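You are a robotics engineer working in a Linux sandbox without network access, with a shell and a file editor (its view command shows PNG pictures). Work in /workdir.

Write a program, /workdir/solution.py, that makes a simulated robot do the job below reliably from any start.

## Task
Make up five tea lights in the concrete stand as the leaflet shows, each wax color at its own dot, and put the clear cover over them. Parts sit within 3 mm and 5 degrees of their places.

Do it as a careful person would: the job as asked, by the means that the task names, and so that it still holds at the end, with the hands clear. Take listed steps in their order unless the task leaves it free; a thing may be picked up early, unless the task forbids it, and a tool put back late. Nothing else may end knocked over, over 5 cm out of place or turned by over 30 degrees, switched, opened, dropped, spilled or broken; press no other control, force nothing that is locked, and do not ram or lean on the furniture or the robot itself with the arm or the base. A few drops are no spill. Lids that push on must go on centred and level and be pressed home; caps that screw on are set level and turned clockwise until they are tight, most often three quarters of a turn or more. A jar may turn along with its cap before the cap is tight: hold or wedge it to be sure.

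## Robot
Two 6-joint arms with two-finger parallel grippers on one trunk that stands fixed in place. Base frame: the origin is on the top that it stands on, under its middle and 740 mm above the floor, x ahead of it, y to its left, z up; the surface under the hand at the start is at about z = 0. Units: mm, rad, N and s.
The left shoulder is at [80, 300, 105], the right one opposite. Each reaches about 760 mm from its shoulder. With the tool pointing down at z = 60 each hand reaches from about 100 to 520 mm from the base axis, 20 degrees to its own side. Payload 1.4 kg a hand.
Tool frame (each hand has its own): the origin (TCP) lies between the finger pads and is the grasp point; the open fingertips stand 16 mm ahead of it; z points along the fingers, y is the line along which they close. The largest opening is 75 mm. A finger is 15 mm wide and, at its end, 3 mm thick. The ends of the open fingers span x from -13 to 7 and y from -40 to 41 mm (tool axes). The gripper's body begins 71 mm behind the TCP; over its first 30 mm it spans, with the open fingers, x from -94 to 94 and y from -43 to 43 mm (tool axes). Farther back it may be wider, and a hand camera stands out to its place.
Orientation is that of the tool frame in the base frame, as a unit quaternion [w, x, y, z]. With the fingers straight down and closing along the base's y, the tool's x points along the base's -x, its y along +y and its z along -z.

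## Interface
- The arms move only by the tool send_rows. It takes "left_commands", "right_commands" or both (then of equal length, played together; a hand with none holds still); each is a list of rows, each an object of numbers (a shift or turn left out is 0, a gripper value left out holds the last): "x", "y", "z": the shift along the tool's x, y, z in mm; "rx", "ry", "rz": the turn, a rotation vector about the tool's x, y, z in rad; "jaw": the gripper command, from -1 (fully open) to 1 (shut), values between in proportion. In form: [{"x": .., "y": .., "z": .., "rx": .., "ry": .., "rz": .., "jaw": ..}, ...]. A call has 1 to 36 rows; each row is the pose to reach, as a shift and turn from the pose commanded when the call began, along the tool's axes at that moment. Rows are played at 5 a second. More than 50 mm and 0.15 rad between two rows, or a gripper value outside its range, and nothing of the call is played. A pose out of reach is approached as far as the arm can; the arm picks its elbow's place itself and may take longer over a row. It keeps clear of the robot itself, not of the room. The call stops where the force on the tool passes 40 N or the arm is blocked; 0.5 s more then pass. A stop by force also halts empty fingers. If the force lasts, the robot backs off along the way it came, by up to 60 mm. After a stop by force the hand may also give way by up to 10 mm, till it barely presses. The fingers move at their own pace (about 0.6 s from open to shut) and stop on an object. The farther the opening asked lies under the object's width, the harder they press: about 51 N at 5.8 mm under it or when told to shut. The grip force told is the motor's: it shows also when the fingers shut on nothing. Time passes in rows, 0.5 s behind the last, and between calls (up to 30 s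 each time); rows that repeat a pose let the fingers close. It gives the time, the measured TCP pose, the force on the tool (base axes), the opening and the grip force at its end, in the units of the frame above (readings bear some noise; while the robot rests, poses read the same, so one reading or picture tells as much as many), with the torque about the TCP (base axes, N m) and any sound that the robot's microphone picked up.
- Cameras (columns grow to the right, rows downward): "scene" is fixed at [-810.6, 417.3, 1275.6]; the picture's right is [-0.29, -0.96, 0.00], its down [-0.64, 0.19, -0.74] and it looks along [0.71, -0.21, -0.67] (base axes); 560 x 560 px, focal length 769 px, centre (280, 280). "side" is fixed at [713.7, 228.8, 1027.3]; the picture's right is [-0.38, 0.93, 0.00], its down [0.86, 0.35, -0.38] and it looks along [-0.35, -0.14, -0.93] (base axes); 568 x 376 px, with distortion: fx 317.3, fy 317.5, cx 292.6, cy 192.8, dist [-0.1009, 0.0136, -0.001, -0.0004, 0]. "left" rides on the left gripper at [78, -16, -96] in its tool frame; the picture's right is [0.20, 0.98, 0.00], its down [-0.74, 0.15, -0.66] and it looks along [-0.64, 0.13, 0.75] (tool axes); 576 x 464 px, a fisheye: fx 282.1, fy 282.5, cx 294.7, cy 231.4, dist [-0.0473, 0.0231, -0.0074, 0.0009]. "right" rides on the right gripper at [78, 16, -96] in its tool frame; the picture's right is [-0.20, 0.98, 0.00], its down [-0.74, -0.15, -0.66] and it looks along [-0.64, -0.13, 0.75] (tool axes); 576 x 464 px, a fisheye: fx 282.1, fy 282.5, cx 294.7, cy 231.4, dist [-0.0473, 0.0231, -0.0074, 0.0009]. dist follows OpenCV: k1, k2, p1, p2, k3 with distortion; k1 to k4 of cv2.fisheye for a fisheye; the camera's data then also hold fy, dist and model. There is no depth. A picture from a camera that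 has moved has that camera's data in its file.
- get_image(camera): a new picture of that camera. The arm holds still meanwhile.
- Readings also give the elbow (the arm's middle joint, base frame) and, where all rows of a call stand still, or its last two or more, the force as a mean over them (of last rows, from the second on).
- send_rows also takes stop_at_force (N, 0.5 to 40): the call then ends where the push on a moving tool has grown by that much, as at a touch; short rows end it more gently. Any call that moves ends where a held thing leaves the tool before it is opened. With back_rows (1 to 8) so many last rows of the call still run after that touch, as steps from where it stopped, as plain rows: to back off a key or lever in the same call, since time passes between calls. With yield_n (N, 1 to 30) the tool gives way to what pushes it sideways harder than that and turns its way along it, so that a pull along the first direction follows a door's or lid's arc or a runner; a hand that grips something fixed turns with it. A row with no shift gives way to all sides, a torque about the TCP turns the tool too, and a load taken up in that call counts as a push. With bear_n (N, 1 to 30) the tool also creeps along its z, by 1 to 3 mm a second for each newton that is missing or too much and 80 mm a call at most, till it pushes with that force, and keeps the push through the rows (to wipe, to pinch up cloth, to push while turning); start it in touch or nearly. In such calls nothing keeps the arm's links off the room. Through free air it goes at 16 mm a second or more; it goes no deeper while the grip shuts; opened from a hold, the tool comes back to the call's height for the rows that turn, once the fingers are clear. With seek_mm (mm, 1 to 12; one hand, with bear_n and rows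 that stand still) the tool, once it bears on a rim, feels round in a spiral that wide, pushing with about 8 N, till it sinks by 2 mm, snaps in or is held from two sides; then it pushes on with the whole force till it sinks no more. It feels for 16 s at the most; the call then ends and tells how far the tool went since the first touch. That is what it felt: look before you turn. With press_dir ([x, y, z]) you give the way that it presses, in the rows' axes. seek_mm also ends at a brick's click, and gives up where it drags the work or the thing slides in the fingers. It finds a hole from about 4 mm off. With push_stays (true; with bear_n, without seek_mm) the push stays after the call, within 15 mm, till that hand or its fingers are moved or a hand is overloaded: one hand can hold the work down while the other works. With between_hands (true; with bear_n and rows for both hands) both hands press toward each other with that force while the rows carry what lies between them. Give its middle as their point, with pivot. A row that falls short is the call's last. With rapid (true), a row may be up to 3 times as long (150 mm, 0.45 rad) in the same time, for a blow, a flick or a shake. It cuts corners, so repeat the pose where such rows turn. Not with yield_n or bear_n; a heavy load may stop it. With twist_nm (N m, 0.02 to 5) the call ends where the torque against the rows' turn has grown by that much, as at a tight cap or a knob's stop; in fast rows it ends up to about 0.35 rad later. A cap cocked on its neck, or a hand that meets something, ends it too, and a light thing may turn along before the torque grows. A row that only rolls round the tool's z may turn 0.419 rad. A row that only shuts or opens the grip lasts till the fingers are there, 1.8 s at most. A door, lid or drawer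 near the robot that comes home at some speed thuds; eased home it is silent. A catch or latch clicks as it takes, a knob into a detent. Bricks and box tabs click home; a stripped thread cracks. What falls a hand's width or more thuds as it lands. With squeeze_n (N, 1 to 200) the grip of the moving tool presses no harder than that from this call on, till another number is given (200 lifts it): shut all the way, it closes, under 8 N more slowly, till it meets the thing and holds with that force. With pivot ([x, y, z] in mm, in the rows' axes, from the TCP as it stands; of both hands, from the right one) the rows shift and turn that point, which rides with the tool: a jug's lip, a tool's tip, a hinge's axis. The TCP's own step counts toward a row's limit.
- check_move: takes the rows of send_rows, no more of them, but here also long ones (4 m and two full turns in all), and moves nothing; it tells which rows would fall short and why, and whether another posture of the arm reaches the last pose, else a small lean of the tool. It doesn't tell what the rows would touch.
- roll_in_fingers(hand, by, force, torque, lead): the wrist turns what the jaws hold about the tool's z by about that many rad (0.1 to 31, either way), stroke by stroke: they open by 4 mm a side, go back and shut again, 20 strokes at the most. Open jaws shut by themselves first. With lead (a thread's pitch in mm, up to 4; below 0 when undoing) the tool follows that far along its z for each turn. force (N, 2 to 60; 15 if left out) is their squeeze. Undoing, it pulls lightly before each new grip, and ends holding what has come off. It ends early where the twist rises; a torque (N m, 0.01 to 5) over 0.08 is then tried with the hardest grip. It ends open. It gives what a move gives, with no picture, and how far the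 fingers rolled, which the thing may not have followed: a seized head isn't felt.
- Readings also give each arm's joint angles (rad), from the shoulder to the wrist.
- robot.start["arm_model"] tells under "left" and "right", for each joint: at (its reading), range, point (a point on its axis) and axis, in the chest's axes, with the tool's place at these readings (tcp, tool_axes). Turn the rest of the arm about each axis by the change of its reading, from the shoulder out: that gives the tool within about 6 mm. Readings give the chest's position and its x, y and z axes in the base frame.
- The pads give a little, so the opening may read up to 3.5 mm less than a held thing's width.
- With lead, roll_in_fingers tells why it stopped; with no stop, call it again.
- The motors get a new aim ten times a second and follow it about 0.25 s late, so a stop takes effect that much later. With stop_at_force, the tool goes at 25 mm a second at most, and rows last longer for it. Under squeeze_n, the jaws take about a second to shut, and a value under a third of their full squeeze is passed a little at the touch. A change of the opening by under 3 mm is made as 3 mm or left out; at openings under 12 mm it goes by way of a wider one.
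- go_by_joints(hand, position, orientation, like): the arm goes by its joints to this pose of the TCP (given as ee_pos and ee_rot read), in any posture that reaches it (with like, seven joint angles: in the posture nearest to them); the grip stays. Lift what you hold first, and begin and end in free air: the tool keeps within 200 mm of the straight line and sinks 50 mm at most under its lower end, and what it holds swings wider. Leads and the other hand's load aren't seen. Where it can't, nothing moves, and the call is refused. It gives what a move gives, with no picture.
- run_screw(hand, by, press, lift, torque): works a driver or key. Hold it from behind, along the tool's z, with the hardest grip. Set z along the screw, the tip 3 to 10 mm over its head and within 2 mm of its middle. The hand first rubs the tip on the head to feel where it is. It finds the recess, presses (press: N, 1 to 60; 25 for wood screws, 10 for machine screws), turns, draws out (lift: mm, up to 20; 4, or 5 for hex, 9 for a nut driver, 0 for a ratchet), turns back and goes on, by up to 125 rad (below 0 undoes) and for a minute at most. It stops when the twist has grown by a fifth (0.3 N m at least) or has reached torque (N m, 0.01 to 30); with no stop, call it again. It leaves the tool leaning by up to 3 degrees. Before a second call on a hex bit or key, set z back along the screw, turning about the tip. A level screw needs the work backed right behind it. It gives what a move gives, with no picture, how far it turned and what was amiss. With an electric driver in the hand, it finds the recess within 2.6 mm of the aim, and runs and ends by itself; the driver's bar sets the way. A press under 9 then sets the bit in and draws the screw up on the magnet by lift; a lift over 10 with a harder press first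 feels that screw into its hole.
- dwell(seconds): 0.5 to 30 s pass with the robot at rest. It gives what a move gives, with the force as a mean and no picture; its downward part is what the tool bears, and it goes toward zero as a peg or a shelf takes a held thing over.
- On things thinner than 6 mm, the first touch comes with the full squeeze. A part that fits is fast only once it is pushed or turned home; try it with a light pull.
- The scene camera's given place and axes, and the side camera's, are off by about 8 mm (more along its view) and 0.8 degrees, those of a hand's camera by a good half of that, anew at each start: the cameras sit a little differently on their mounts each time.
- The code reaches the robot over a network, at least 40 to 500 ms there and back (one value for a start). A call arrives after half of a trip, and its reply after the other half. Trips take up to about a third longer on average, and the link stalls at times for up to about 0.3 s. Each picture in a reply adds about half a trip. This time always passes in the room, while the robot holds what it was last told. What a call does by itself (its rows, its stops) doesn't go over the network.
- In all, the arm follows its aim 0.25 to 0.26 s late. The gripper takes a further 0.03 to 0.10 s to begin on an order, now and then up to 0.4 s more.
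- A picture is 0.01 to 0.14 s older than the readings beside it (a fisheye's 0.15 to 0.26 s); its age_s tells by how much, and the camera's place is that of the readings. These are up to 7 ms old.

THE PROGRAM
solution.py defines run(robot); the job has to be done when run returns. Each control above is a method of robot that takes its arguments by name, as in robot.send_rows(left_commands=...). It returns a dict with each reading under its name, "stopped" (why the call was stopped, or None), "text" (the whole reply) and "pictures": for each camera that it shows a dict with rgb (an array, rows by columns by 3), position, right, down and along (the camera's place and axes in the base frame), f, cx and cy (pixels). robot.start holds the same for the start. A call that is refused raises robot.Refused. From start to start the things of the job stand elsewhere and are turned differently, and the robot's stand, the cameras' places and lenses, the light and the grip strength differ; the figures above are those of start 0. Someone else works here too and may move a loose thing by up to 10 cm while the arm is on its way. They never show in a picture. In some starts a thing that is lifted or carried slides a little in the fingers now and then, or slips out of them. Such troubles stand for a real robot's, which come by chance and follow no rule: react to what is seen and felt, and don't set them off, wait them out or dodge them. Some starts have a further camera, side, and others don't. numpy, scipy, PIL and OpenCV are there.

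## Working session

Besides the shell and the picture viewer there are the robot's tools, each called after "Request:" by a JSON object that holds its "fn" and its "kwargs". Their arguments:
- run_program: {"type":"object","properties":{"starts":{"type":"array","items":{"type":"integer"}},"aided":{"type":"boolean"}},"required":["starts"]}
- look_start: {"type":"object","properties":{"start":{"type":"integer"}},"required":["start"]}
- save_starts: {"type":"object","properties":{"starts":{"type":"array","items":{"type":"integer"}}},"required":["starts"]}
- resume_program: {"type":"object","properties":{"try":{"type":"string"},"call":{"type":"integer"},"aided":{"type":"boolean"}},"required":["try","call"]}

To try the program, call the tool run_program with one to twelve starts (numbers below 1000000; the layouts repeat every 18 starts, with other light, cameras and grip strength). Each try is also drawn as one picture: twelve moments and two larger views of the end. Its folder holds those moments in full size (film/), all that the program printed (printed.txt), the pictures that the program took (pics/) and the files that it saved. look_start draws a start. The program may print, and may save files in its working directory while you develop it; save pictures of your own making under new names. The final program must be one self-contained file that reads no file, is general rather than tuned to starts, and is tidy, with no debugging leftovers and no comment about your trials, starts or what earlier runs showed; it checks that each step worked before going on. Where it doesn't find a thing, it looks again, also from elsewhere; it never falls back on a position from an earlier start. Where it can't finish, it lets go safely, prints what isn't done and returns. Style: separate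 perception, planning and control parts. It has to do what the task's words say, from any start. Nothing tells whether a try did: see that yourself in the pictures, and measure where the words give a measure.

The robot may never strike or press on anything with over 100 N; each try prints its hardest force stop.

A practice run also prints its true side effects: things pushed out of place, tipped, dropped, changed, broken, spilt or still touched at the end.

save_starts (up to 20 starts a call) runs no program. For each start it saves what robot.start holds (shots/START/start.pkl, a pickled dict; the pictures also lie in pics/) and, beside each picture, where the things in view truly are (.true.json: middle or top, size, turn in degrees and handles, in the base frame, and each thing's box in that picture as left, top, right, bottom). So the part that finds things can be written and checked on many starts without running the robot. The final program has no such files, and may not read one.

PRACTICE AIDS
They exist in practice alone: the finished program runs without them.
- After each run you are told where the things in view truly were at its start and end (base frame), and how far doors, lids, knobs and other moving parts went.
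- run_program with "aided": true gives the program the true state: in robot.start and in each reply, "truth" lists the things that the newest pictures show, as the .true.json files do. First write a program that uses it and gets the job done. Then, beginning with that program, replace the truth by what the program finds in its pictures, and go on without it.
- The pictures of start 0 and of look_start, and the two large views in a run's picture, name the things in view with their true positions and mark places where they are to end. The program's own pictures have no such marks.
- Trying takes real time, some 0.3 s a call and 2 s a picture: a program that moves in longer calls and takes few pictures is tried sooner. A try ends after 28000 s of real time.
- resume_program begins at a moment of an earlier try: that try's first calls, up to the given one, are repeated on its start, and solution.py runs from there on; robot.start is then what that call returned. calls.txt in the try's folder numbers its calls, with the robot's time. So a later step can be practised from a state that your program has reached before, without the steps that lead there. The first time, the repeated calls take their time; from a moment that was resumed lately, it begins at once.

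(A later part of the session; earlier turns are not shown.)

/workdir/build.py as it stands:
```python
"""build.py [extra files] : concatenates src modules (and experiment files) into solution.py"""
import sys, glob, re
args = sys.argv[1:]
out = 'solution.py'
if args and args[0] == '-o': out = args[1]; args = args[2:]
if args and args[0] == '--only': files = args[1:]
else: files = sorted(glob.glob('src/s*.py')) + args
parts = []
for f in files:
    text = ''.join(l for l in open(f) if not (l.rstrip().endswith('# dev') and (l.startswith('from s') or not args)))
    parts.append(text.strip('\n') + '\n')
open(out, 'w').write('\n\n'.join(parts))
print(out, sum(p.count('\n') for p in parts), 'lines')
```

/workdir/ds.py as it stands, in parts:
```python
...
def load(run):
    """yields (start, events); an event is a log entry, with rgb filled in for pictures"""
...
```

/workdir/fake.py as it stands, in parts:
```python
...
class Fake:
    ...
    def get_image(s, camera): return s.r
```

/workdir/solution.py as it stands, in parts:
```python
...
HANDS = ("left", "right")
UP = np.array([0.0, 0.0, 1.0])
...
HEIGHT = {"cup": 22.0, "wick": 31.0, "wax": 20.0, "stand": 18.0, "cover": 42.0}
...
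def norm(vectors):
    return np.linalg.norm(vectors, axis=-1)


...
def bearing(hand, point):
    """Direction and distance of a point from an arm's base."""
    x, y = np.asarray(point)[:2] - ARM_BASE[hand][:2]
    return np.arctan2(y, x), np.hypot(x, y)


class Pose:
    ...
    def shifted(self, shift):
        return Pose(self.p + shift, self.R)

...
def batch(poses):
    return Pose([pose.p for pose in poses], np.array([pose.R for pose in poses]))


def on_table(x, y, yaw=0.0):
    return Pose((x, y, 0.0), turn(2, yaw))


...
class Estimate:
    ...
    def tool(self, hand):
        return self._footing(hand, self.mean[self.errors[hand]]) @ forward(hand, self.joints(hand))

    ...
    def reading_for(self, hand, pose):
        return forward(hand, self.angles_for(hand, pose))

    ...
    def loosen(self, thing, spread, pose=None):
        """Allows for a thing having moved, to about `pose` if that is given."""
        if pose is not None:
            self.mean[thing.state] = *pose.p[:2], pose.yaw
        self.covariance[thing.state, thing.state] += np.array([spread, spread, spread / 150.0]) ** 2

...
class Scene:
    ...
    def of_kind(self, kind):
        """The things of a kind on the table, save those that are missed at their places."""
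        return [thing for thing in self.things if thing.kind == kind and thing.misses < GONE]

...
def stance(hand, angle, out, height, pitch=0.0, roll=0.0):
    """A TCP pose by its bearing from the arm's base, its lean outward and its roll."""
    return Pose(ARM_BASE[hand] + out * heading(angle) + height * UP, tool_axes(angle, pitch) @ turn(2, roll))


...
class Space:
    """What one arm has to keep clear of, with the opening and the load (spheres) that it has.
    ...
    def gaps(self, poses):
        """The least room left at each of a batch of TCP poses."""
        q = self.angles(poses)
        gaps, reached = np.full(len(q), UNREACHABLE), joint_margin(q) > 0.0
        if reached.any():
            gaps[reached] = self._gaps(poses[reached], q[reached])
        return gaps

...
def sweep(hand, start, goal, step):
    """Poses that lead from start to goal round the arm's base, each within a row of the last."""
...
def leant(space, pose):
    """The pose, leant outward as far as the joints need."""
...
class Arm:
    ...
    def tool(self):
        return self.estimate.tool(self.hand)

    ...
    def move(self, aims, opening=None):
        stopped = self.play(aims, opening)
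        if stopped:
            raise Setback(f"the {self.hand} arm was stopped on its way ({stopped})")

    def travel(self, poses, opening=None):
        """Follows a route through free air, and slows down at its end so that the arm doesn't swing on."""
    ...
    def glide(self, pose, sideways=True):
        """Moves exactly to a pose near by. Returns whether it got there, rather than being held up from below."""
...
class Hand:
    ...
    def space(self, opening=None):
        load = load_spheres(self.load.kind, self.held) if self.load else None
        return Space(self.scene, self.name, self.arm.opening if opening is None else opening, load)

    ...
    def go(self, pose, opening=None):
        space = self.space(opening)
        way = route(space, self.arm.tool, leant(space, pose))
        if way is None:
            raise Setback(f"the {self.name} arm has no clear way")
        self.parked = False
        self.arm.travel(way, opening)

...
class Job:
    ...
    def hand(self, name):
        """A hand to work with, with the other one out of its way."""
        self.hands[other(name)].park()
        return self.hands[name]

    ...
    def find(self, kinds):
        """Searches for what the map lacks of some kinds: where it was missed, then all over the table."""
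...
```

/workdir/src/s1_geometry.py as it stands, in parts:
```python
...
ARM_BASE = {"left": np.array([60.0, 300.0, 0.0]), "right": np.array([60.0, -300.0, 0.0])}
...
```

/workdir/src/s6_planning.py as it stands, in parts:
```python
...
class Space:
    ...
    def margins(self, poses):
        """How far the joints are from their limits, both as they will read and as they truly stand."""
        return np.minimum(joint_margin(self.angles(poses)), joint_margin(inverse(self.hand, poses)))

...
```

```bash
cd /workdir
cat > exp/dip.py <<'E'
def run(robot):
    job = Job(robot); job.find(list(HEIGHT)); sc = job.scene
    def truth(p):
        T = [t for t in robot.get_image(camera="scene")["truth"] if 'wax' in t['name']]
        return np.array(min(T, key=lambda t: norm(np.array(t['centre'][:2]) - p[:2]))['centre'], float)
    used = []
    def target():
        best = None
        for w in sc.of_kind('wax'):
            for h in HANDS:
                a, r = bearing(h, w.place)
                if not 330 < r < 500: continue
                sp = Space(sc, h, 0., without=[w], ahead=True)
                g = sp.gaps(batch([leant(sp, stance(h, a, x, 38., .68)) for x in np.arange(270, 641, 15.)])).min()
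                if g > 3 and (best is None or abs(r - 440) < best[0]): best = (abs(r - 440), w, h)
        return best
    for mode, back in (('old', 1), (1., 1), (.5, 1), (.25, 1), (1., 0), (.5, 0)):
        b = target()
        if b is None: print('no target'); return
        _, w, h = b; hand = job.hand(h); a, r = bearing(h, w.place); p0 = truth(w.place); hit = None
        for c in (30, 25, 20, 16, 12, 9, 6, 3):
            ends = [leant(hand.space(), stance(h, a, x, 20 + c + 15., .68)) for x in (630., 280.)][::1 if back else -1]
            try:
                hand.go(ends[0], 0.); hand.arm.glide(ends[0])
                way = [leant(hand.space(), p) for p in sweep(h, *ends, 30.)]
                if mode == 'old': hand.arm.move([sc.estimate.reading_for(h, p) for p in way + way[-1:] * 2])
                else: hand.arm.travel(way, pace=mode)
                hand.go(hand.arm.tool.shifted(60 * UP))
            except Setback as e: print(e)
            p1 = truth(w.place)
            if norm(p1 - p0) > 1.5: hit = c; break
        print(mode, 'back' if back else 'out', h, round(r), 'hit at', hit, p1 - p0)
        sc.estimate.loosen(w, 3., on_table(*p1[:2]))
E
python3 build.py exp/dip.py && tail -3 solution.py; python3 - <<'E'
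import pickle,numpy as np,sys
sys.path.insert(0,'/workdir')
from ds import *
L=pickle.load(open('/workdir/layouts.pkl','rb'))
print(type(L), type(L[0]), str(L[0])[:300])
E
```

```text
solution.py 2451 lines
            if norm(p1 - p0) > 1.5: hit = c; break
        print(mode, 'back' if back else 'out', h, round(r), 'hit at', hit, p1 - p0)
        sc.estimate.loosen(w, 3., on_table(*p1[:2]))
<class 'dict'> <class 'dict'> {'things': [('stand', 'concrete', 416.0, -29.0, -176.0), ('cup', 'tea', 484.0, 194.0, 19.0), ('cup', 'tea', 533.0, 105.0, 51.0), ('cup', 'tea', 781.0, -65.0, 97.0), ('cup', 'tea', 633.0, 84.0, 179.0), ('cup', 'tea', 679.0, -112.0, 9.0), ('wick', 'tea', 657.0, -168.0, 82.0), ('wick', 'tea', 561.0, 50
```

```bash
cd /workdir; python3 - <<'E'
import pickle,numpy as np,sys
sys.path.insert(0,'/workdir')
from ds import *
L=pickle.load(open('/workdir/layouts.pkl','rb'))
for k in range(18):
    T=L[k]['things']; out=[]
    for t in T:
        if t[0]!='wax': continue
        for h in HANDS:
            a,r=bearing(h,np.array([t[2],t[3]]))
            if 380<r<490:
                line=ARM_BASE[h][:2]+np.arange(180,650,10)[:,None]*[np.cos(a),np.sin(a)]
                d=min(norm(line-[u[2],u[3]]).min()-(60 if u[0] in('cover','leaflet') else 0) for u in T if u is not t and u[0] in('wick','cover','cup'))
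                if d>45: out.append((h[0],round(r),round(d)))
    print(k,out)
E
```

```text
0 [('l', 417, 213)]
1 [('l', 412, 111)]
2 [('l', 443, 49), ('l', 430, 47)]
3 [('r', 411, 259), ('l', 470, 70)]
4 [('l', 387, 57)]
5 []
6 [('l', 385, 64)]
7 [('r', 458, 113)]
8 [('l', 385, 83)]
9 [('l', 384, 149), ('l', 455, 71)]
10 [('l', 419, 51), ('r', 386, 47)]
11 []
12 [('r', 426, 54)]
13 [('r', 444, 122)]
14 [('r', 465, 52)]
15 [('r', 462, 74)]
16 [('r', 482, 139)]
17 []
```

Request:
{"fn": "run_program", "kwargs": {"starts": [3,7,13,0], "aided": true}}

```text
start 3: the program ran to its end; ended at 956 s after 299 calls; force stops 0; side effects: none; picture: runs/022_start3/film.png
truly, at the start (base frame, mm): concrete tea light stand middle [303.0, 215.0, 9.0], turned -87.0 degrees; tea light cup middle [176.0, 373.0, 11.0], turned 171.0 degrees; tea light cup middle [249.0, 660.0, 11.0], turned 48.0 degrees; tea light cup middle [432.0, 590.0, 11.0], turned 119.0 degrees; tea light cup middle [200.0, 79.0, 11.0], turned 174.0 degrees; tea light cup middle [322.0, 436.0, 11.0], turned -116.0 degrees; tea light wick middle [145.0, 92.0, 16.0], turned -35.0 degrees; tea light wick middle [403.0, 164.0, 16.0], turned 4.0 degrees; tea light wick middle [367.0, 30.0, 16.0], turned 141.0 degrees; tea light wick middle [214.0, 32.0, 16.0], turned 56.0 degrees; tea light wick middle [178.0, 305.0, 16.0], turned 143.0 degrees; pink wax blank middle [514.0, -8.0, 10.0], turned -80.0 degrees; yellow wax blank middle [462.0, -215.0, 10.0], turned -107.0 degrees; green wax blank middle [271.0, 39.0, 10.0], turned -77.0 degrees; blue wax blank middle [162.0, -23.0, 10.0], turned -72.0 degrees; purple wax blank middle [522.0, 214.0, 10.0], turned -91.0 degrees
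truly, at the end (base frame, mm): concrete tea light stand middle [302.0, 215.0, 9.0], turned -87.0 degrees; tea light cup middle [176.0, 373.0, 11.0], turned 171.0 degrees; tea light cup middle [249.0, 660.0, 11.0], turned 48.0 degrees; tea light cup middle [432.0, 590.0, 11.0], turned 119.0 degrees; tea light cup middle [200.0, 79.0, 11.0], turned 174.0 degrees; tea light cup middle [322.0, 436.0, 11.0], turned -116.0 degrees; tea light wick middle [145.0, 92.0, 16.0], turned -35.0 degrees; tea light wick middle [403.0, 164.0, 16.0], turned 4.0 degrees; tea light wick middle [367.0, 30.0, 16.0], turned 141.0 degrees; tea light wick middle [214.0, 32.0, 16.0], turned 56.0 degrees; tea light wick middle [178.0, 305.0, 16.0], turned 143.0 degrees; pink wax blank middle [514.0, -8.0, 10.0], turned -80.0 degrees; yellow wax blank middle [434.0, -219.0, 10.0], turned -103.0 degrees; green wax blank middle [271.0, 39.0, 10.0], turned -77.0 degrees; blue wax blank middle [162.0, -23.0, 10.0], turned -72.0 degrees; purple wax blank middle [522.0, 214.0, 10.0], turned -91.0 degrees
old back right 418 hit at 20 [-28.  -4.   0.]
1.0 back right 403 hit at None [0. 0. 0.]
0.5 back right 399 hit at None [0. 0. 0.]
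0.25 back right 399 hit at None [0. 0. 0.]
1.0 out right 399 hit at None [0. 0. 0.]
0.5 out right 399 hit at None [0. 0. 0.]

start 7: the program ran to its end; ended at 1042 s after 308 calls; force stops 0; side effects: none; picture: runs/022_start7/film.png
truly, at the start (base frame, mm): concrete tea light stand middle [399.0, 181.0, 9.0], turned -138.0 degrees; tea light cup middle [452.0, 4.0, 11.0], turned -24.0 degrees; tea light cup middle [313.0, 377.0, 11.0], turned 85.0 degrees; tea light cup middle [752.0, 222.0, 11.0], turned 68.0 degrees; tea light cup middle [403.0, 302.0, 11.0], turned 87.0 degrees; tea light cup middle [552.0, 386.0, 11.0], turned -103.0 degrees; tea light wick middle [251.0, 270.0, 16.0], turned 157.0 degrees; tea light wick middle [224.0, 81.0, 16.0], turned 144.0 degrees; tea light wick middle [532.0, 106.0, 16.0], turned -134.0 degrees; tea light wick middle [335.0, -49.0, 16.0], turned 101.0 degrees; tea light wick middle [337.0, 277.0, 16.0], turned -173.0 degrees; pink wax blank middle [320.0, -101.0, 10.0], turned 53.0 degrees; yellow wax blank middle [229.0, -212.0, 10.0], turned 98.0 degrees; green wax blank middle [234.0, -30.0, 10.0], turned 109.0 degrees; blue wax blank middle [120.0, 154.0, 10.0], turned 25.0 degrees; purple wax blank middle [167.0, 46.0, 10.0], turned 17.0 degrees
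truly, at the end (base frame, mm): concrete tea light stand middle [399.0, 181.0, 9.0], turned -138.0 degrees; tea light cup middle [452.0, 4.0, 11.0], turned -24.0 degrees; tea light cup middle [313.0, 377.0, 11.0], turned 85.0 degrees; tea light cup middle [752.0, 222.0, 11.0], turned 68.0 degrees; tea light cup middle [403.0, 302.0, 11.0], turned 87.0 degrees; tea light cup middle [552.0, 386.0, 11.0], turned -103.0 degrees; tea light wick middle [224.0, 81.0, 16.0], turned 144.0 degrees; tea light wick middle [532.0, 106.0, 16.0], turned -134.0 degrees; tea light wick middle [335.0, -49.0, 16.0], turned 101.0 degrees; pink wax blank middle [320.0, -101.0, 10.0], turned 53.0 degrees; yellow wax blank middle [229.0, -212.0, 10.0], turned 98.0 degrees; green wax blank middle [232.0, -25.0, 10.0], turned 109.0 degrees; blue wax blank middle [120.0, 154.0, 10.0], turned 25.0 degrees; purple wax blank middle [167.0, 46.0, 10.0], turned 17.0 degrees; clear dust cover middle [452.0, 114.0, 21.0], turned -135.0 degrees; leaflet middle [593.0, -71.0, 133.0], turned -137.0 degrees
old back left 373 hit at 3 [-4.  8.  0.]
1.0 back right 364 hit at None [0. 0. 0.]
0.5 back left 364 hit at None [0. 0. 0.]
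0.25 back left 364 hit at None [0. 0. 0.]
the left arm has no clear way
the left arm has no clear way
the left arm has no clear way
the left arm has no clear way
the left arm has no clear way
the left arm has no clear way
the left arm has no clear way
the left arm has no clear way
1.0 out left 364 hit at None [0. 0. 0.]
the left arm has no clear way
the left arm has no clear way
the left arm has no clear way
the left arm has no clear way
the left arm has no clear way
the left arm has no clear way
the left arm has no clear way
the left arm has no clear way
0.5 out left 364 hit at 3 [ 2. -3.  0.]

start 13: the program ran to its end; ended at 1113 s after 324 calls; force stops 0; side effects: none; picture: runs/022_start13/film.png
truly, at the start (base frame, mm): concrete tea light stand middle [344.0, 200.0, 9.0], turned -90.0 degrees; tea light cup middle [228.0, 282.0, 11.0], turned -145.0 degrees; tea light cup middle [275.0, 212.0, 11.0], turned 97.0 degrees; tea light cup middle [410.0, 652.0, 11.0], turned -153.0 degrees; tea light cup middle [154.0, 464.0, 11.0], turned -88.0 degrees; tea light cup middle [340.0, 461.0, 11.0], turned 39.0 degrees; tea light wick middle [414.0, 326.0, 16.0], turned 157.0 degrees; tea light wick middle [398.0, 487.0, 16.0], turned -6.0 degrees; tea light wick middle [271.0, 91.0, 16.0], turned -4.0 degrees; tea light wick middle [187.0, 154.0, 16.0], turned -81.0 degrees; tea light wick middle [452.0, 190.0, 16.0], turned -150.0 degrees; pink wax blank middle [479.0, -152.0, 10.0], turned -48.0 degrees; yellow wax blank middle [221.0, 50.0, 10.0], turned -40.0 degrees; green wax blank middle [291.0, -257.0, 10.0], turned -120.0 degrees; blue wax blank middle [160.0, 288.0, 10.0], turned -64.0 degrees; purple wax blank middle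 [325.0, -130.0, 10.0], turned 113.0 degrees
truly, at the end (base frame, mm): concrete tea light stand middle [344.0, 200.0, 9.0], turned -90.0 degrees; tea light cup middle [228.0, 282.0, 11.0], turned -145.0 degrees; tea light cup middle [275.0, 212.0, 11.0], turned 97.0 degrees; tea light cup middle [410.0, 652.0, 11.0], turned -153.0 degrees; tea light cup middle [154.0, 464.0, 11.0], turned -88.0 degrees; tea light cup middle [340.0, 461.0, 11.0], turned 39.0 degrees; tea light wick middle [414.0, 326.0, 16.0], turned 157.0 degrees; tea light wick middle [398.0, 487.0, 16.0], turned -6.0 degrees; tea light wick middle [271.0, 91.0, 16.0], turned -4.0 degrees; tea light wick middle [187.0, 154.0, 16.0], turned -81.0 degrees; tea light wick middle [452.0, 190.0, 16.0], turned -150.0 degrees; pink wax blank middle [473.0, -153.0, 10.0], turned -48.0 degrees; yellow wax blank middle [221.0, 50.0, 10.0], turned -40.0 degrees; green wax blank middle [291.0, -257.0, 10.0], turned -120.0 degrees; blue wax blank middle [160.0, 288.0, 10.0], turned -64.0 degrees; purple wax blank middle [325.0, -130.0, 10.0], turned 113.0 degrees
old back right 448 hit at None [0. 0. 0.]
1.0 back right 444 hit at 3 [-4. -1.  0.]
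0.5 back right 440 hit at None [-1.  0.  0.]
0.25 back right 439 hit at None [-1.  0.  0.]
1.0 out right 438 hit at None [0. 0. 0.]
0.5 out right 438 hit at None [0. 0. 0.]

start 0: the program ran to its end; ended at 1104 s after 327 calls; force stops 0; side effects: none; picture: runs/022_start0/film.png
truly, at the start (base frame, mm): concrete tea light stand middle [416.0, -29.0, 9.0], turned -176.0 degrees; tea light cup middle [484.0, 194.0, 11.0], turned 19.0 degrees; tea light cup middle [533.0, 105.0, 11.0], turned 51.0 degrees; tea light cup middle [781.0, -65.0, 11.0], turned 97.0 degrees; tea light cup middle [633.0, 84.0, 11.0], turned 179.0 degrees; tea light cup middle [679.0, -112.0, 11.0], turned 9.0 degrees; tea light wick middle [657.0, -168.0, 16.0], turned 82.0 degrees; tea light wick middle [561.0, 50.0, 16.0], turned -109.0 degrees; tea light wick middle [446.0, -216.0, 16.0], turned 177.0 degrees; tea light wick middle [297.0, 192.0, 16.0], turned -134.0 degrees; tea light wick middle [252.0, 81.0, 16.0], turned 179.0 degrees; pink wax blank middle [393.0, 169.0, 10.0], turned 161.0 degrees; yellow wax blank middle [18.0, -115.0, 10.0], turned -44.0 degrees; green wax blank middle [349.0, 57.0, 10.0], turned -177.0 degrees; blue wax blank middle [437.0, 92.0, 10.0], turned 167.0 degrees; purple wax blank middle [183.0, 36.0, 10.0], turned 155.0 degrees
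truly, at the end (base frame, mm): concrete tea light stand middle [416.0, -29.0, 9.0], turned -176.0 degrees; tea light cup middle [485.0, 193.0, 11.0], turned 19.0 degrees; tea light cup middle [533.0, 105.0, 11.0], turned 51.0 degrees; tea light cup middle [781.0, -65.0, 11.0], turned 97.0 degrees; tea light cup middle [633.0, 84.0, 11.0], turned 179.0 degrees; tea light cup middle [679.0, -112.0, 11.0], turned 9.0 degrees; tea light wick middle [561.0, 50.0, 16.0], turned -109.0 degrees; tea light wick middle [446.0, -216.0, 16.0], turned 177.0 degrees; tea light wick middle [297.0, 192.0, 16.0], turned -134.0 degrees; tea light wick middle [252.0, 81.0, 16.0], turned 179.0 degrees; pink wax blank middle [393.0, 169.0, 10.0], turned 161.0 degrees; yellow wax blank middle [18.0, -115.0, 10.0], turned -44.0 degrees; green wax blank middle [348.0, 56.0, 10.0], turned -177.0 degrees; blue wax blank middle [423.0, 101.0, 10.0], turned 163.0 degrees; purple wax blank middle [183.0, 36.0, 10.0], turned 155.0 degrees; clear dust cover middle [339.0, -129.0, 21.0], turned -178.0 degrees
old back left 423 hit at None [0. 0. 0.]
1.0 back left 431 hit at 3 [-6.  4.  0.]
0.5 back left 423 hit at 3 [-8.  5.  0.]
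0.25 back right 461 hit at None [-1. -1.  0.]
1.0 out left 414 hit at None [0. 0. 0.]
0.5 out left 414 hit at None [0. 0. 0.]
```

```bash
cd /workdir && ls && wc -l src/*.py && cat exp/dev.py
```

```text
ba0.py
ba1.py
bak
base.py
boxpose.py
build.py
calib0.py
crop.py
ds.py
exp
fake.py
fingerfit.py
kin0.py
lay.py
layouts.pkl
leaf0.py
lg.py
mont.py
pics
plotlay.py
rect.py
runs
shots
solution.py
src
start0
tmp
   320 src/s1_geometry.py
   169 src/s2_pictures.py
   215 src/s3_edges.py
   147 src/s3_find.py
   188 src/s4_estimate.py
   368 src/s5_scene.py
    41 src/s5_sight.py
   168 src/s6_planning.py
   214 src/s6_transfers.py
   143 src/s7_control.py
   314 src/s8_hand.py
   142 src/s9_job.py
  2429 total
import pickle, time, sys, traceback, os
class Recorder:
    """dev only: records replies (without pixels), the call stack and the program's beliefs"""
    def __init__(s, robot): s._r = robot; s.start = robot.start; s.Refused = robot.Refused; s.log = []; s.job = None
    def __getattr__(s, name):
        f = getattr(s._r, name)
        def call(**k):
            stack = []; fr = sys._getframe(1)
            while fr and fr.f_code.co_name != 'run': stack.append(fr.f_code.co_name); fr = fr.f_back
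            if s.log and s.job: s.log[-1]['after'] = belief(s.job)
            t = time.time(); r = f(**k)
            slim = {n: v for n, v in r.items() if n not in ('pictures', 'text')}
            slim['pictures'] = {c: {n: v for n, v in p.items() if n != 'rgb'} for c, p in r.get('pictures', {}).items()}
            s.log.append(dict(name=name, args=k, reply=slim, tag='/'.join(stack[::-1]), t=t, dt=time.time() - t, cpu=time.process_time(), text=r.get('text', '') if r.get('stopped') else '')); return r
        return call
    def save(s): pickle.dump((s.start, s.log), open('rec.pkl', 'wb'))
def belief(job):
    sc = job.scene; e = sc.estimate; P = lambda T: (T.p, T.R)
    return dict(tool={h: P(e.tool(h)) for h in HANDS}, cam={h: P(e.camera(h).pose) for h in HANDS}, filled=list(sc.filled), leaflet=P(sc.leaflet),
                things=[(t.kind, list(HUES)[t.votes.argmax()] if t.kind == 'wax' else None, np.r_[t.place[:2], t.pose.yaw], t.hits, t.misses) for t in sc.things],
                seated=[(t.kind, P(t.pose), e.mean[t.state].copy(), t.hits, t.misses) for t in sc.seated], doubt={h: job.hands[h].arm.doubt for h in HANDS},
                load=next(((h.load.kind, P(h.load.seen)) for h in job.hands.values() if h.load), None), opening={h: job.hands[h].arm.opening for h in HANDS})
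_run, _init = run, Job.__init__
def run(robot):
    robot = Recorder(robot)
    def init(job, r): _init(job, r); robot.job = job
    Job.__init__ = init
    import builtins; globals()['print'] = lambda *a, **k: builtins.print(f'#{len(robot.log)}', *a, **k)
    t = time.time()
    try: _run(robot)
    except Exception: traceback.print_exc(limit=-4, file=sys.stdout)
    finally:
        if robot.log and robot.job: robot.log[-1]['after'] = belief(robot.job)
        robot.save(); import resource
        print(f'[{len(robot.log)} calls {time.time() - t:.0f}s cpu {time.process_time():.0f}s {resource.getrusage(0).ru_maxrss >> 10}MB {os.uname().nodename[:6]}]')
```

```bash
cd /workdir && cat src/s9_job.py
```

```text
from s8_hand import *  # dev
# ======================================================================================
# The job
# ======================================================================================

PATIENCE = 12  # setbacks that each stage of the job may have
RETAKES = 2  # how often a part that sits badly is taken out of the stand again


class Job:
    def __init__(self, robot):
        start = robot.start
        estimate = Estimate({hand: read_pose(start, hand) for hand in HANDS},
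                            {hand: Camera(start["pictures"][hand]) for hand in HANDS})
        self.scene = Scene(start, estimate)
        self.hands = {hand: Hand(robot, hand, self.scene) for hand in HANDS}
        self.tries = Counter()
        self.unsure = set()  # kinds and pockets of the parts that were left in the stand but not seen to sit well

    def hand(self, name):
        """A hand to work with, with the other one out of its way."""
        self.hands[other(name)].park()
        return self.hands[name]

    def survey(self, interest, count):
        """Looks over the cells of interest with the cameras of the hands."""
        shots = []
        for name, poses in viewpoints(self.scene, HANDS, interest * self.scene.table, count).items():
            for pose in poses:
                hand = self.hands[name]
                try:
                    self.hand(name).go(pose, None if hand.load else FULL_OPENING)
                except Setback:
                    continue
                shots.append(hand.shoot())
                if hand.load:
                    hand.load.hide(shots[-1].view)
        self.scene.survey(shots)

    def find(self, kinds):
        """Searches for what the map lacks of some kinds: where it was missed, then all over the table."""
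        scene = self.scene
        for near, count in ((140.0, 4), (200.0, 6), (None, 22), (None, 12), (None, 12)):
            lacking = [kind for kind in kinds if scene.lacking(kind) > 0]
            missed = [thing for thing in scene.things if thing.kind in lacking and thing.misses >= GONE]
            if lacking and near is None:
                self.survey(0.4**scene.looks, count)
            elif missed:
                self.survey(np.any([norm(CELLS - thing.place) < near for thing in missed], 0) * 1.0, count)

    def fetch(self, kind):
        """Picks up the next part of a kind. Returns the hand, and the spot where it has to change its hold."""
        scene = self.scene
        self.find(["stand", kind])
        stand = scene.one("stand")
        choices = [(thing, pocket) for thing in scene.of_kind(kind) if stand for pocket in scene.pockets_for(thing)]
        if not choices:
            raise Setback(f"the next {kind} or its place isn't found")
        thing, pocket = min(choices, key=lambda choice: (self.tries[choice[0]] // 2, norm(choice[0].place - stand.place)))
        self.tries[thing] += 1
        transfer = plan_cover(scene, thing) if kind == "cover" else plan_transfer(scene, thing, pocket)
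        if transfer is None:
            self.survey((norm(CELLS - thing.place) < 80.0) * 1.0, 2)
            raise Setback(f"a {kind} is out of reach")
        hand = self.hand(transfer.hand)
        thing.tried.append((transfer.hand, transfer.hold))
        (hand.pick_cover if kind == "cover" else hand.pick)(thing, transfer.hold)
        return hand, transfer.spot

    def deliver(self, hand):
        """Puts a hand's load in its place. It stays in the hand if it can't get there or doesn't sit well."""
        scene, kind = self.scene, hand.load.kind
        hand.load.attempts += 1
        self.find(["stand"])
        for pocket in scene.pockets_for(scene.carried) if scene.one("stand") else []:
            yaw = plan_put(scene, hand.name, hand.held.inverse(), pocket)
            if yaw is not None:
                self.hand(hand.name)
                try:
                    hand.put_cover(yaw) if pocket == ON_TOP else hand.put_in(pocket, yaw)
                except Setback:
                    if not hand.dropped_into(pocket):
                        raise
                    print(f"The {kind} has slipped out over its place.")
                self.tries[kind, pocket] += 1
                self.unsure.add((kind, pocket))
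                if hand.leave(pocket, self.tries[kind, pocket] <= RETAKES) or hand.load:
                    self.unsure.remove((kind, pocket))
                return

    def set_down(self, hand, spot=None):
        self.hand(hand.name).put_down(plan_set_down(self.scene, hand.name, hand.held.inverse(), spot))

    def advance(self, kind):
        """Moves one part of a kind on: into its place, or to where it can be taken better."""
        hand, spot = next((hand for hand in self.hands.values() if hand.load), None), None
        if hand is None:
            hand, spot = self.fetch(kind)
        if spot is None and hand.load.attempts < 3:
            self.deliver(hand)
        if hand.load:
            self.set_down(hand, spot)

    def persist(self, step, done, patience):
        """Repeats a step till something is done, recovering from setbacks. Returns whether it got done."""
        setbacks, upset = 0, False
        for _ in range(4 * patience):
            try:
                for hand in self.hands.values() if upset else ():
                    hand.recover()
                upset = False
                if done() or setbacks > patience:
                    break
                step()
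            except Setback as setback:
                print(f"Setback: {setback}.")
                setbacks, upset = setbacks + 1, True
        return done()

    def clear_hands(self):
        for hand in sorted(self.hands.values(), key=lambda hand: (not hand.load, hand.parked)):
            if hand.load:
                self.set_down(hand)
            hand.park()

    def run(self):
        scene = self.scene
        self.find(list(HEIGHT))
        for kind in (*LAYERS, "cover"):
            if not self.persist(lambda: self.advance(kind), lambda: not scene.pockets_without(kind), PATIENCE):
                break
        if not self.persist(self.clear_hands, lambda: all(hand.parked and not hand.load for hand in self.hands.values()), 3):
            print("Not done: the hands aren't back at rest.")
        for kind in (*LAYERS, "cover"):
            if scene.pockets_without(kind):
                print(f"Not done: {len(scene.pockets_without(kind))} x {kind} isn't in place.")
        for kind, pocket in self.unsure:
            print(f"Not confirmed: the {kind} at place {pocket} of the stand.")


def run(robot):
    Job(robot).run()
```

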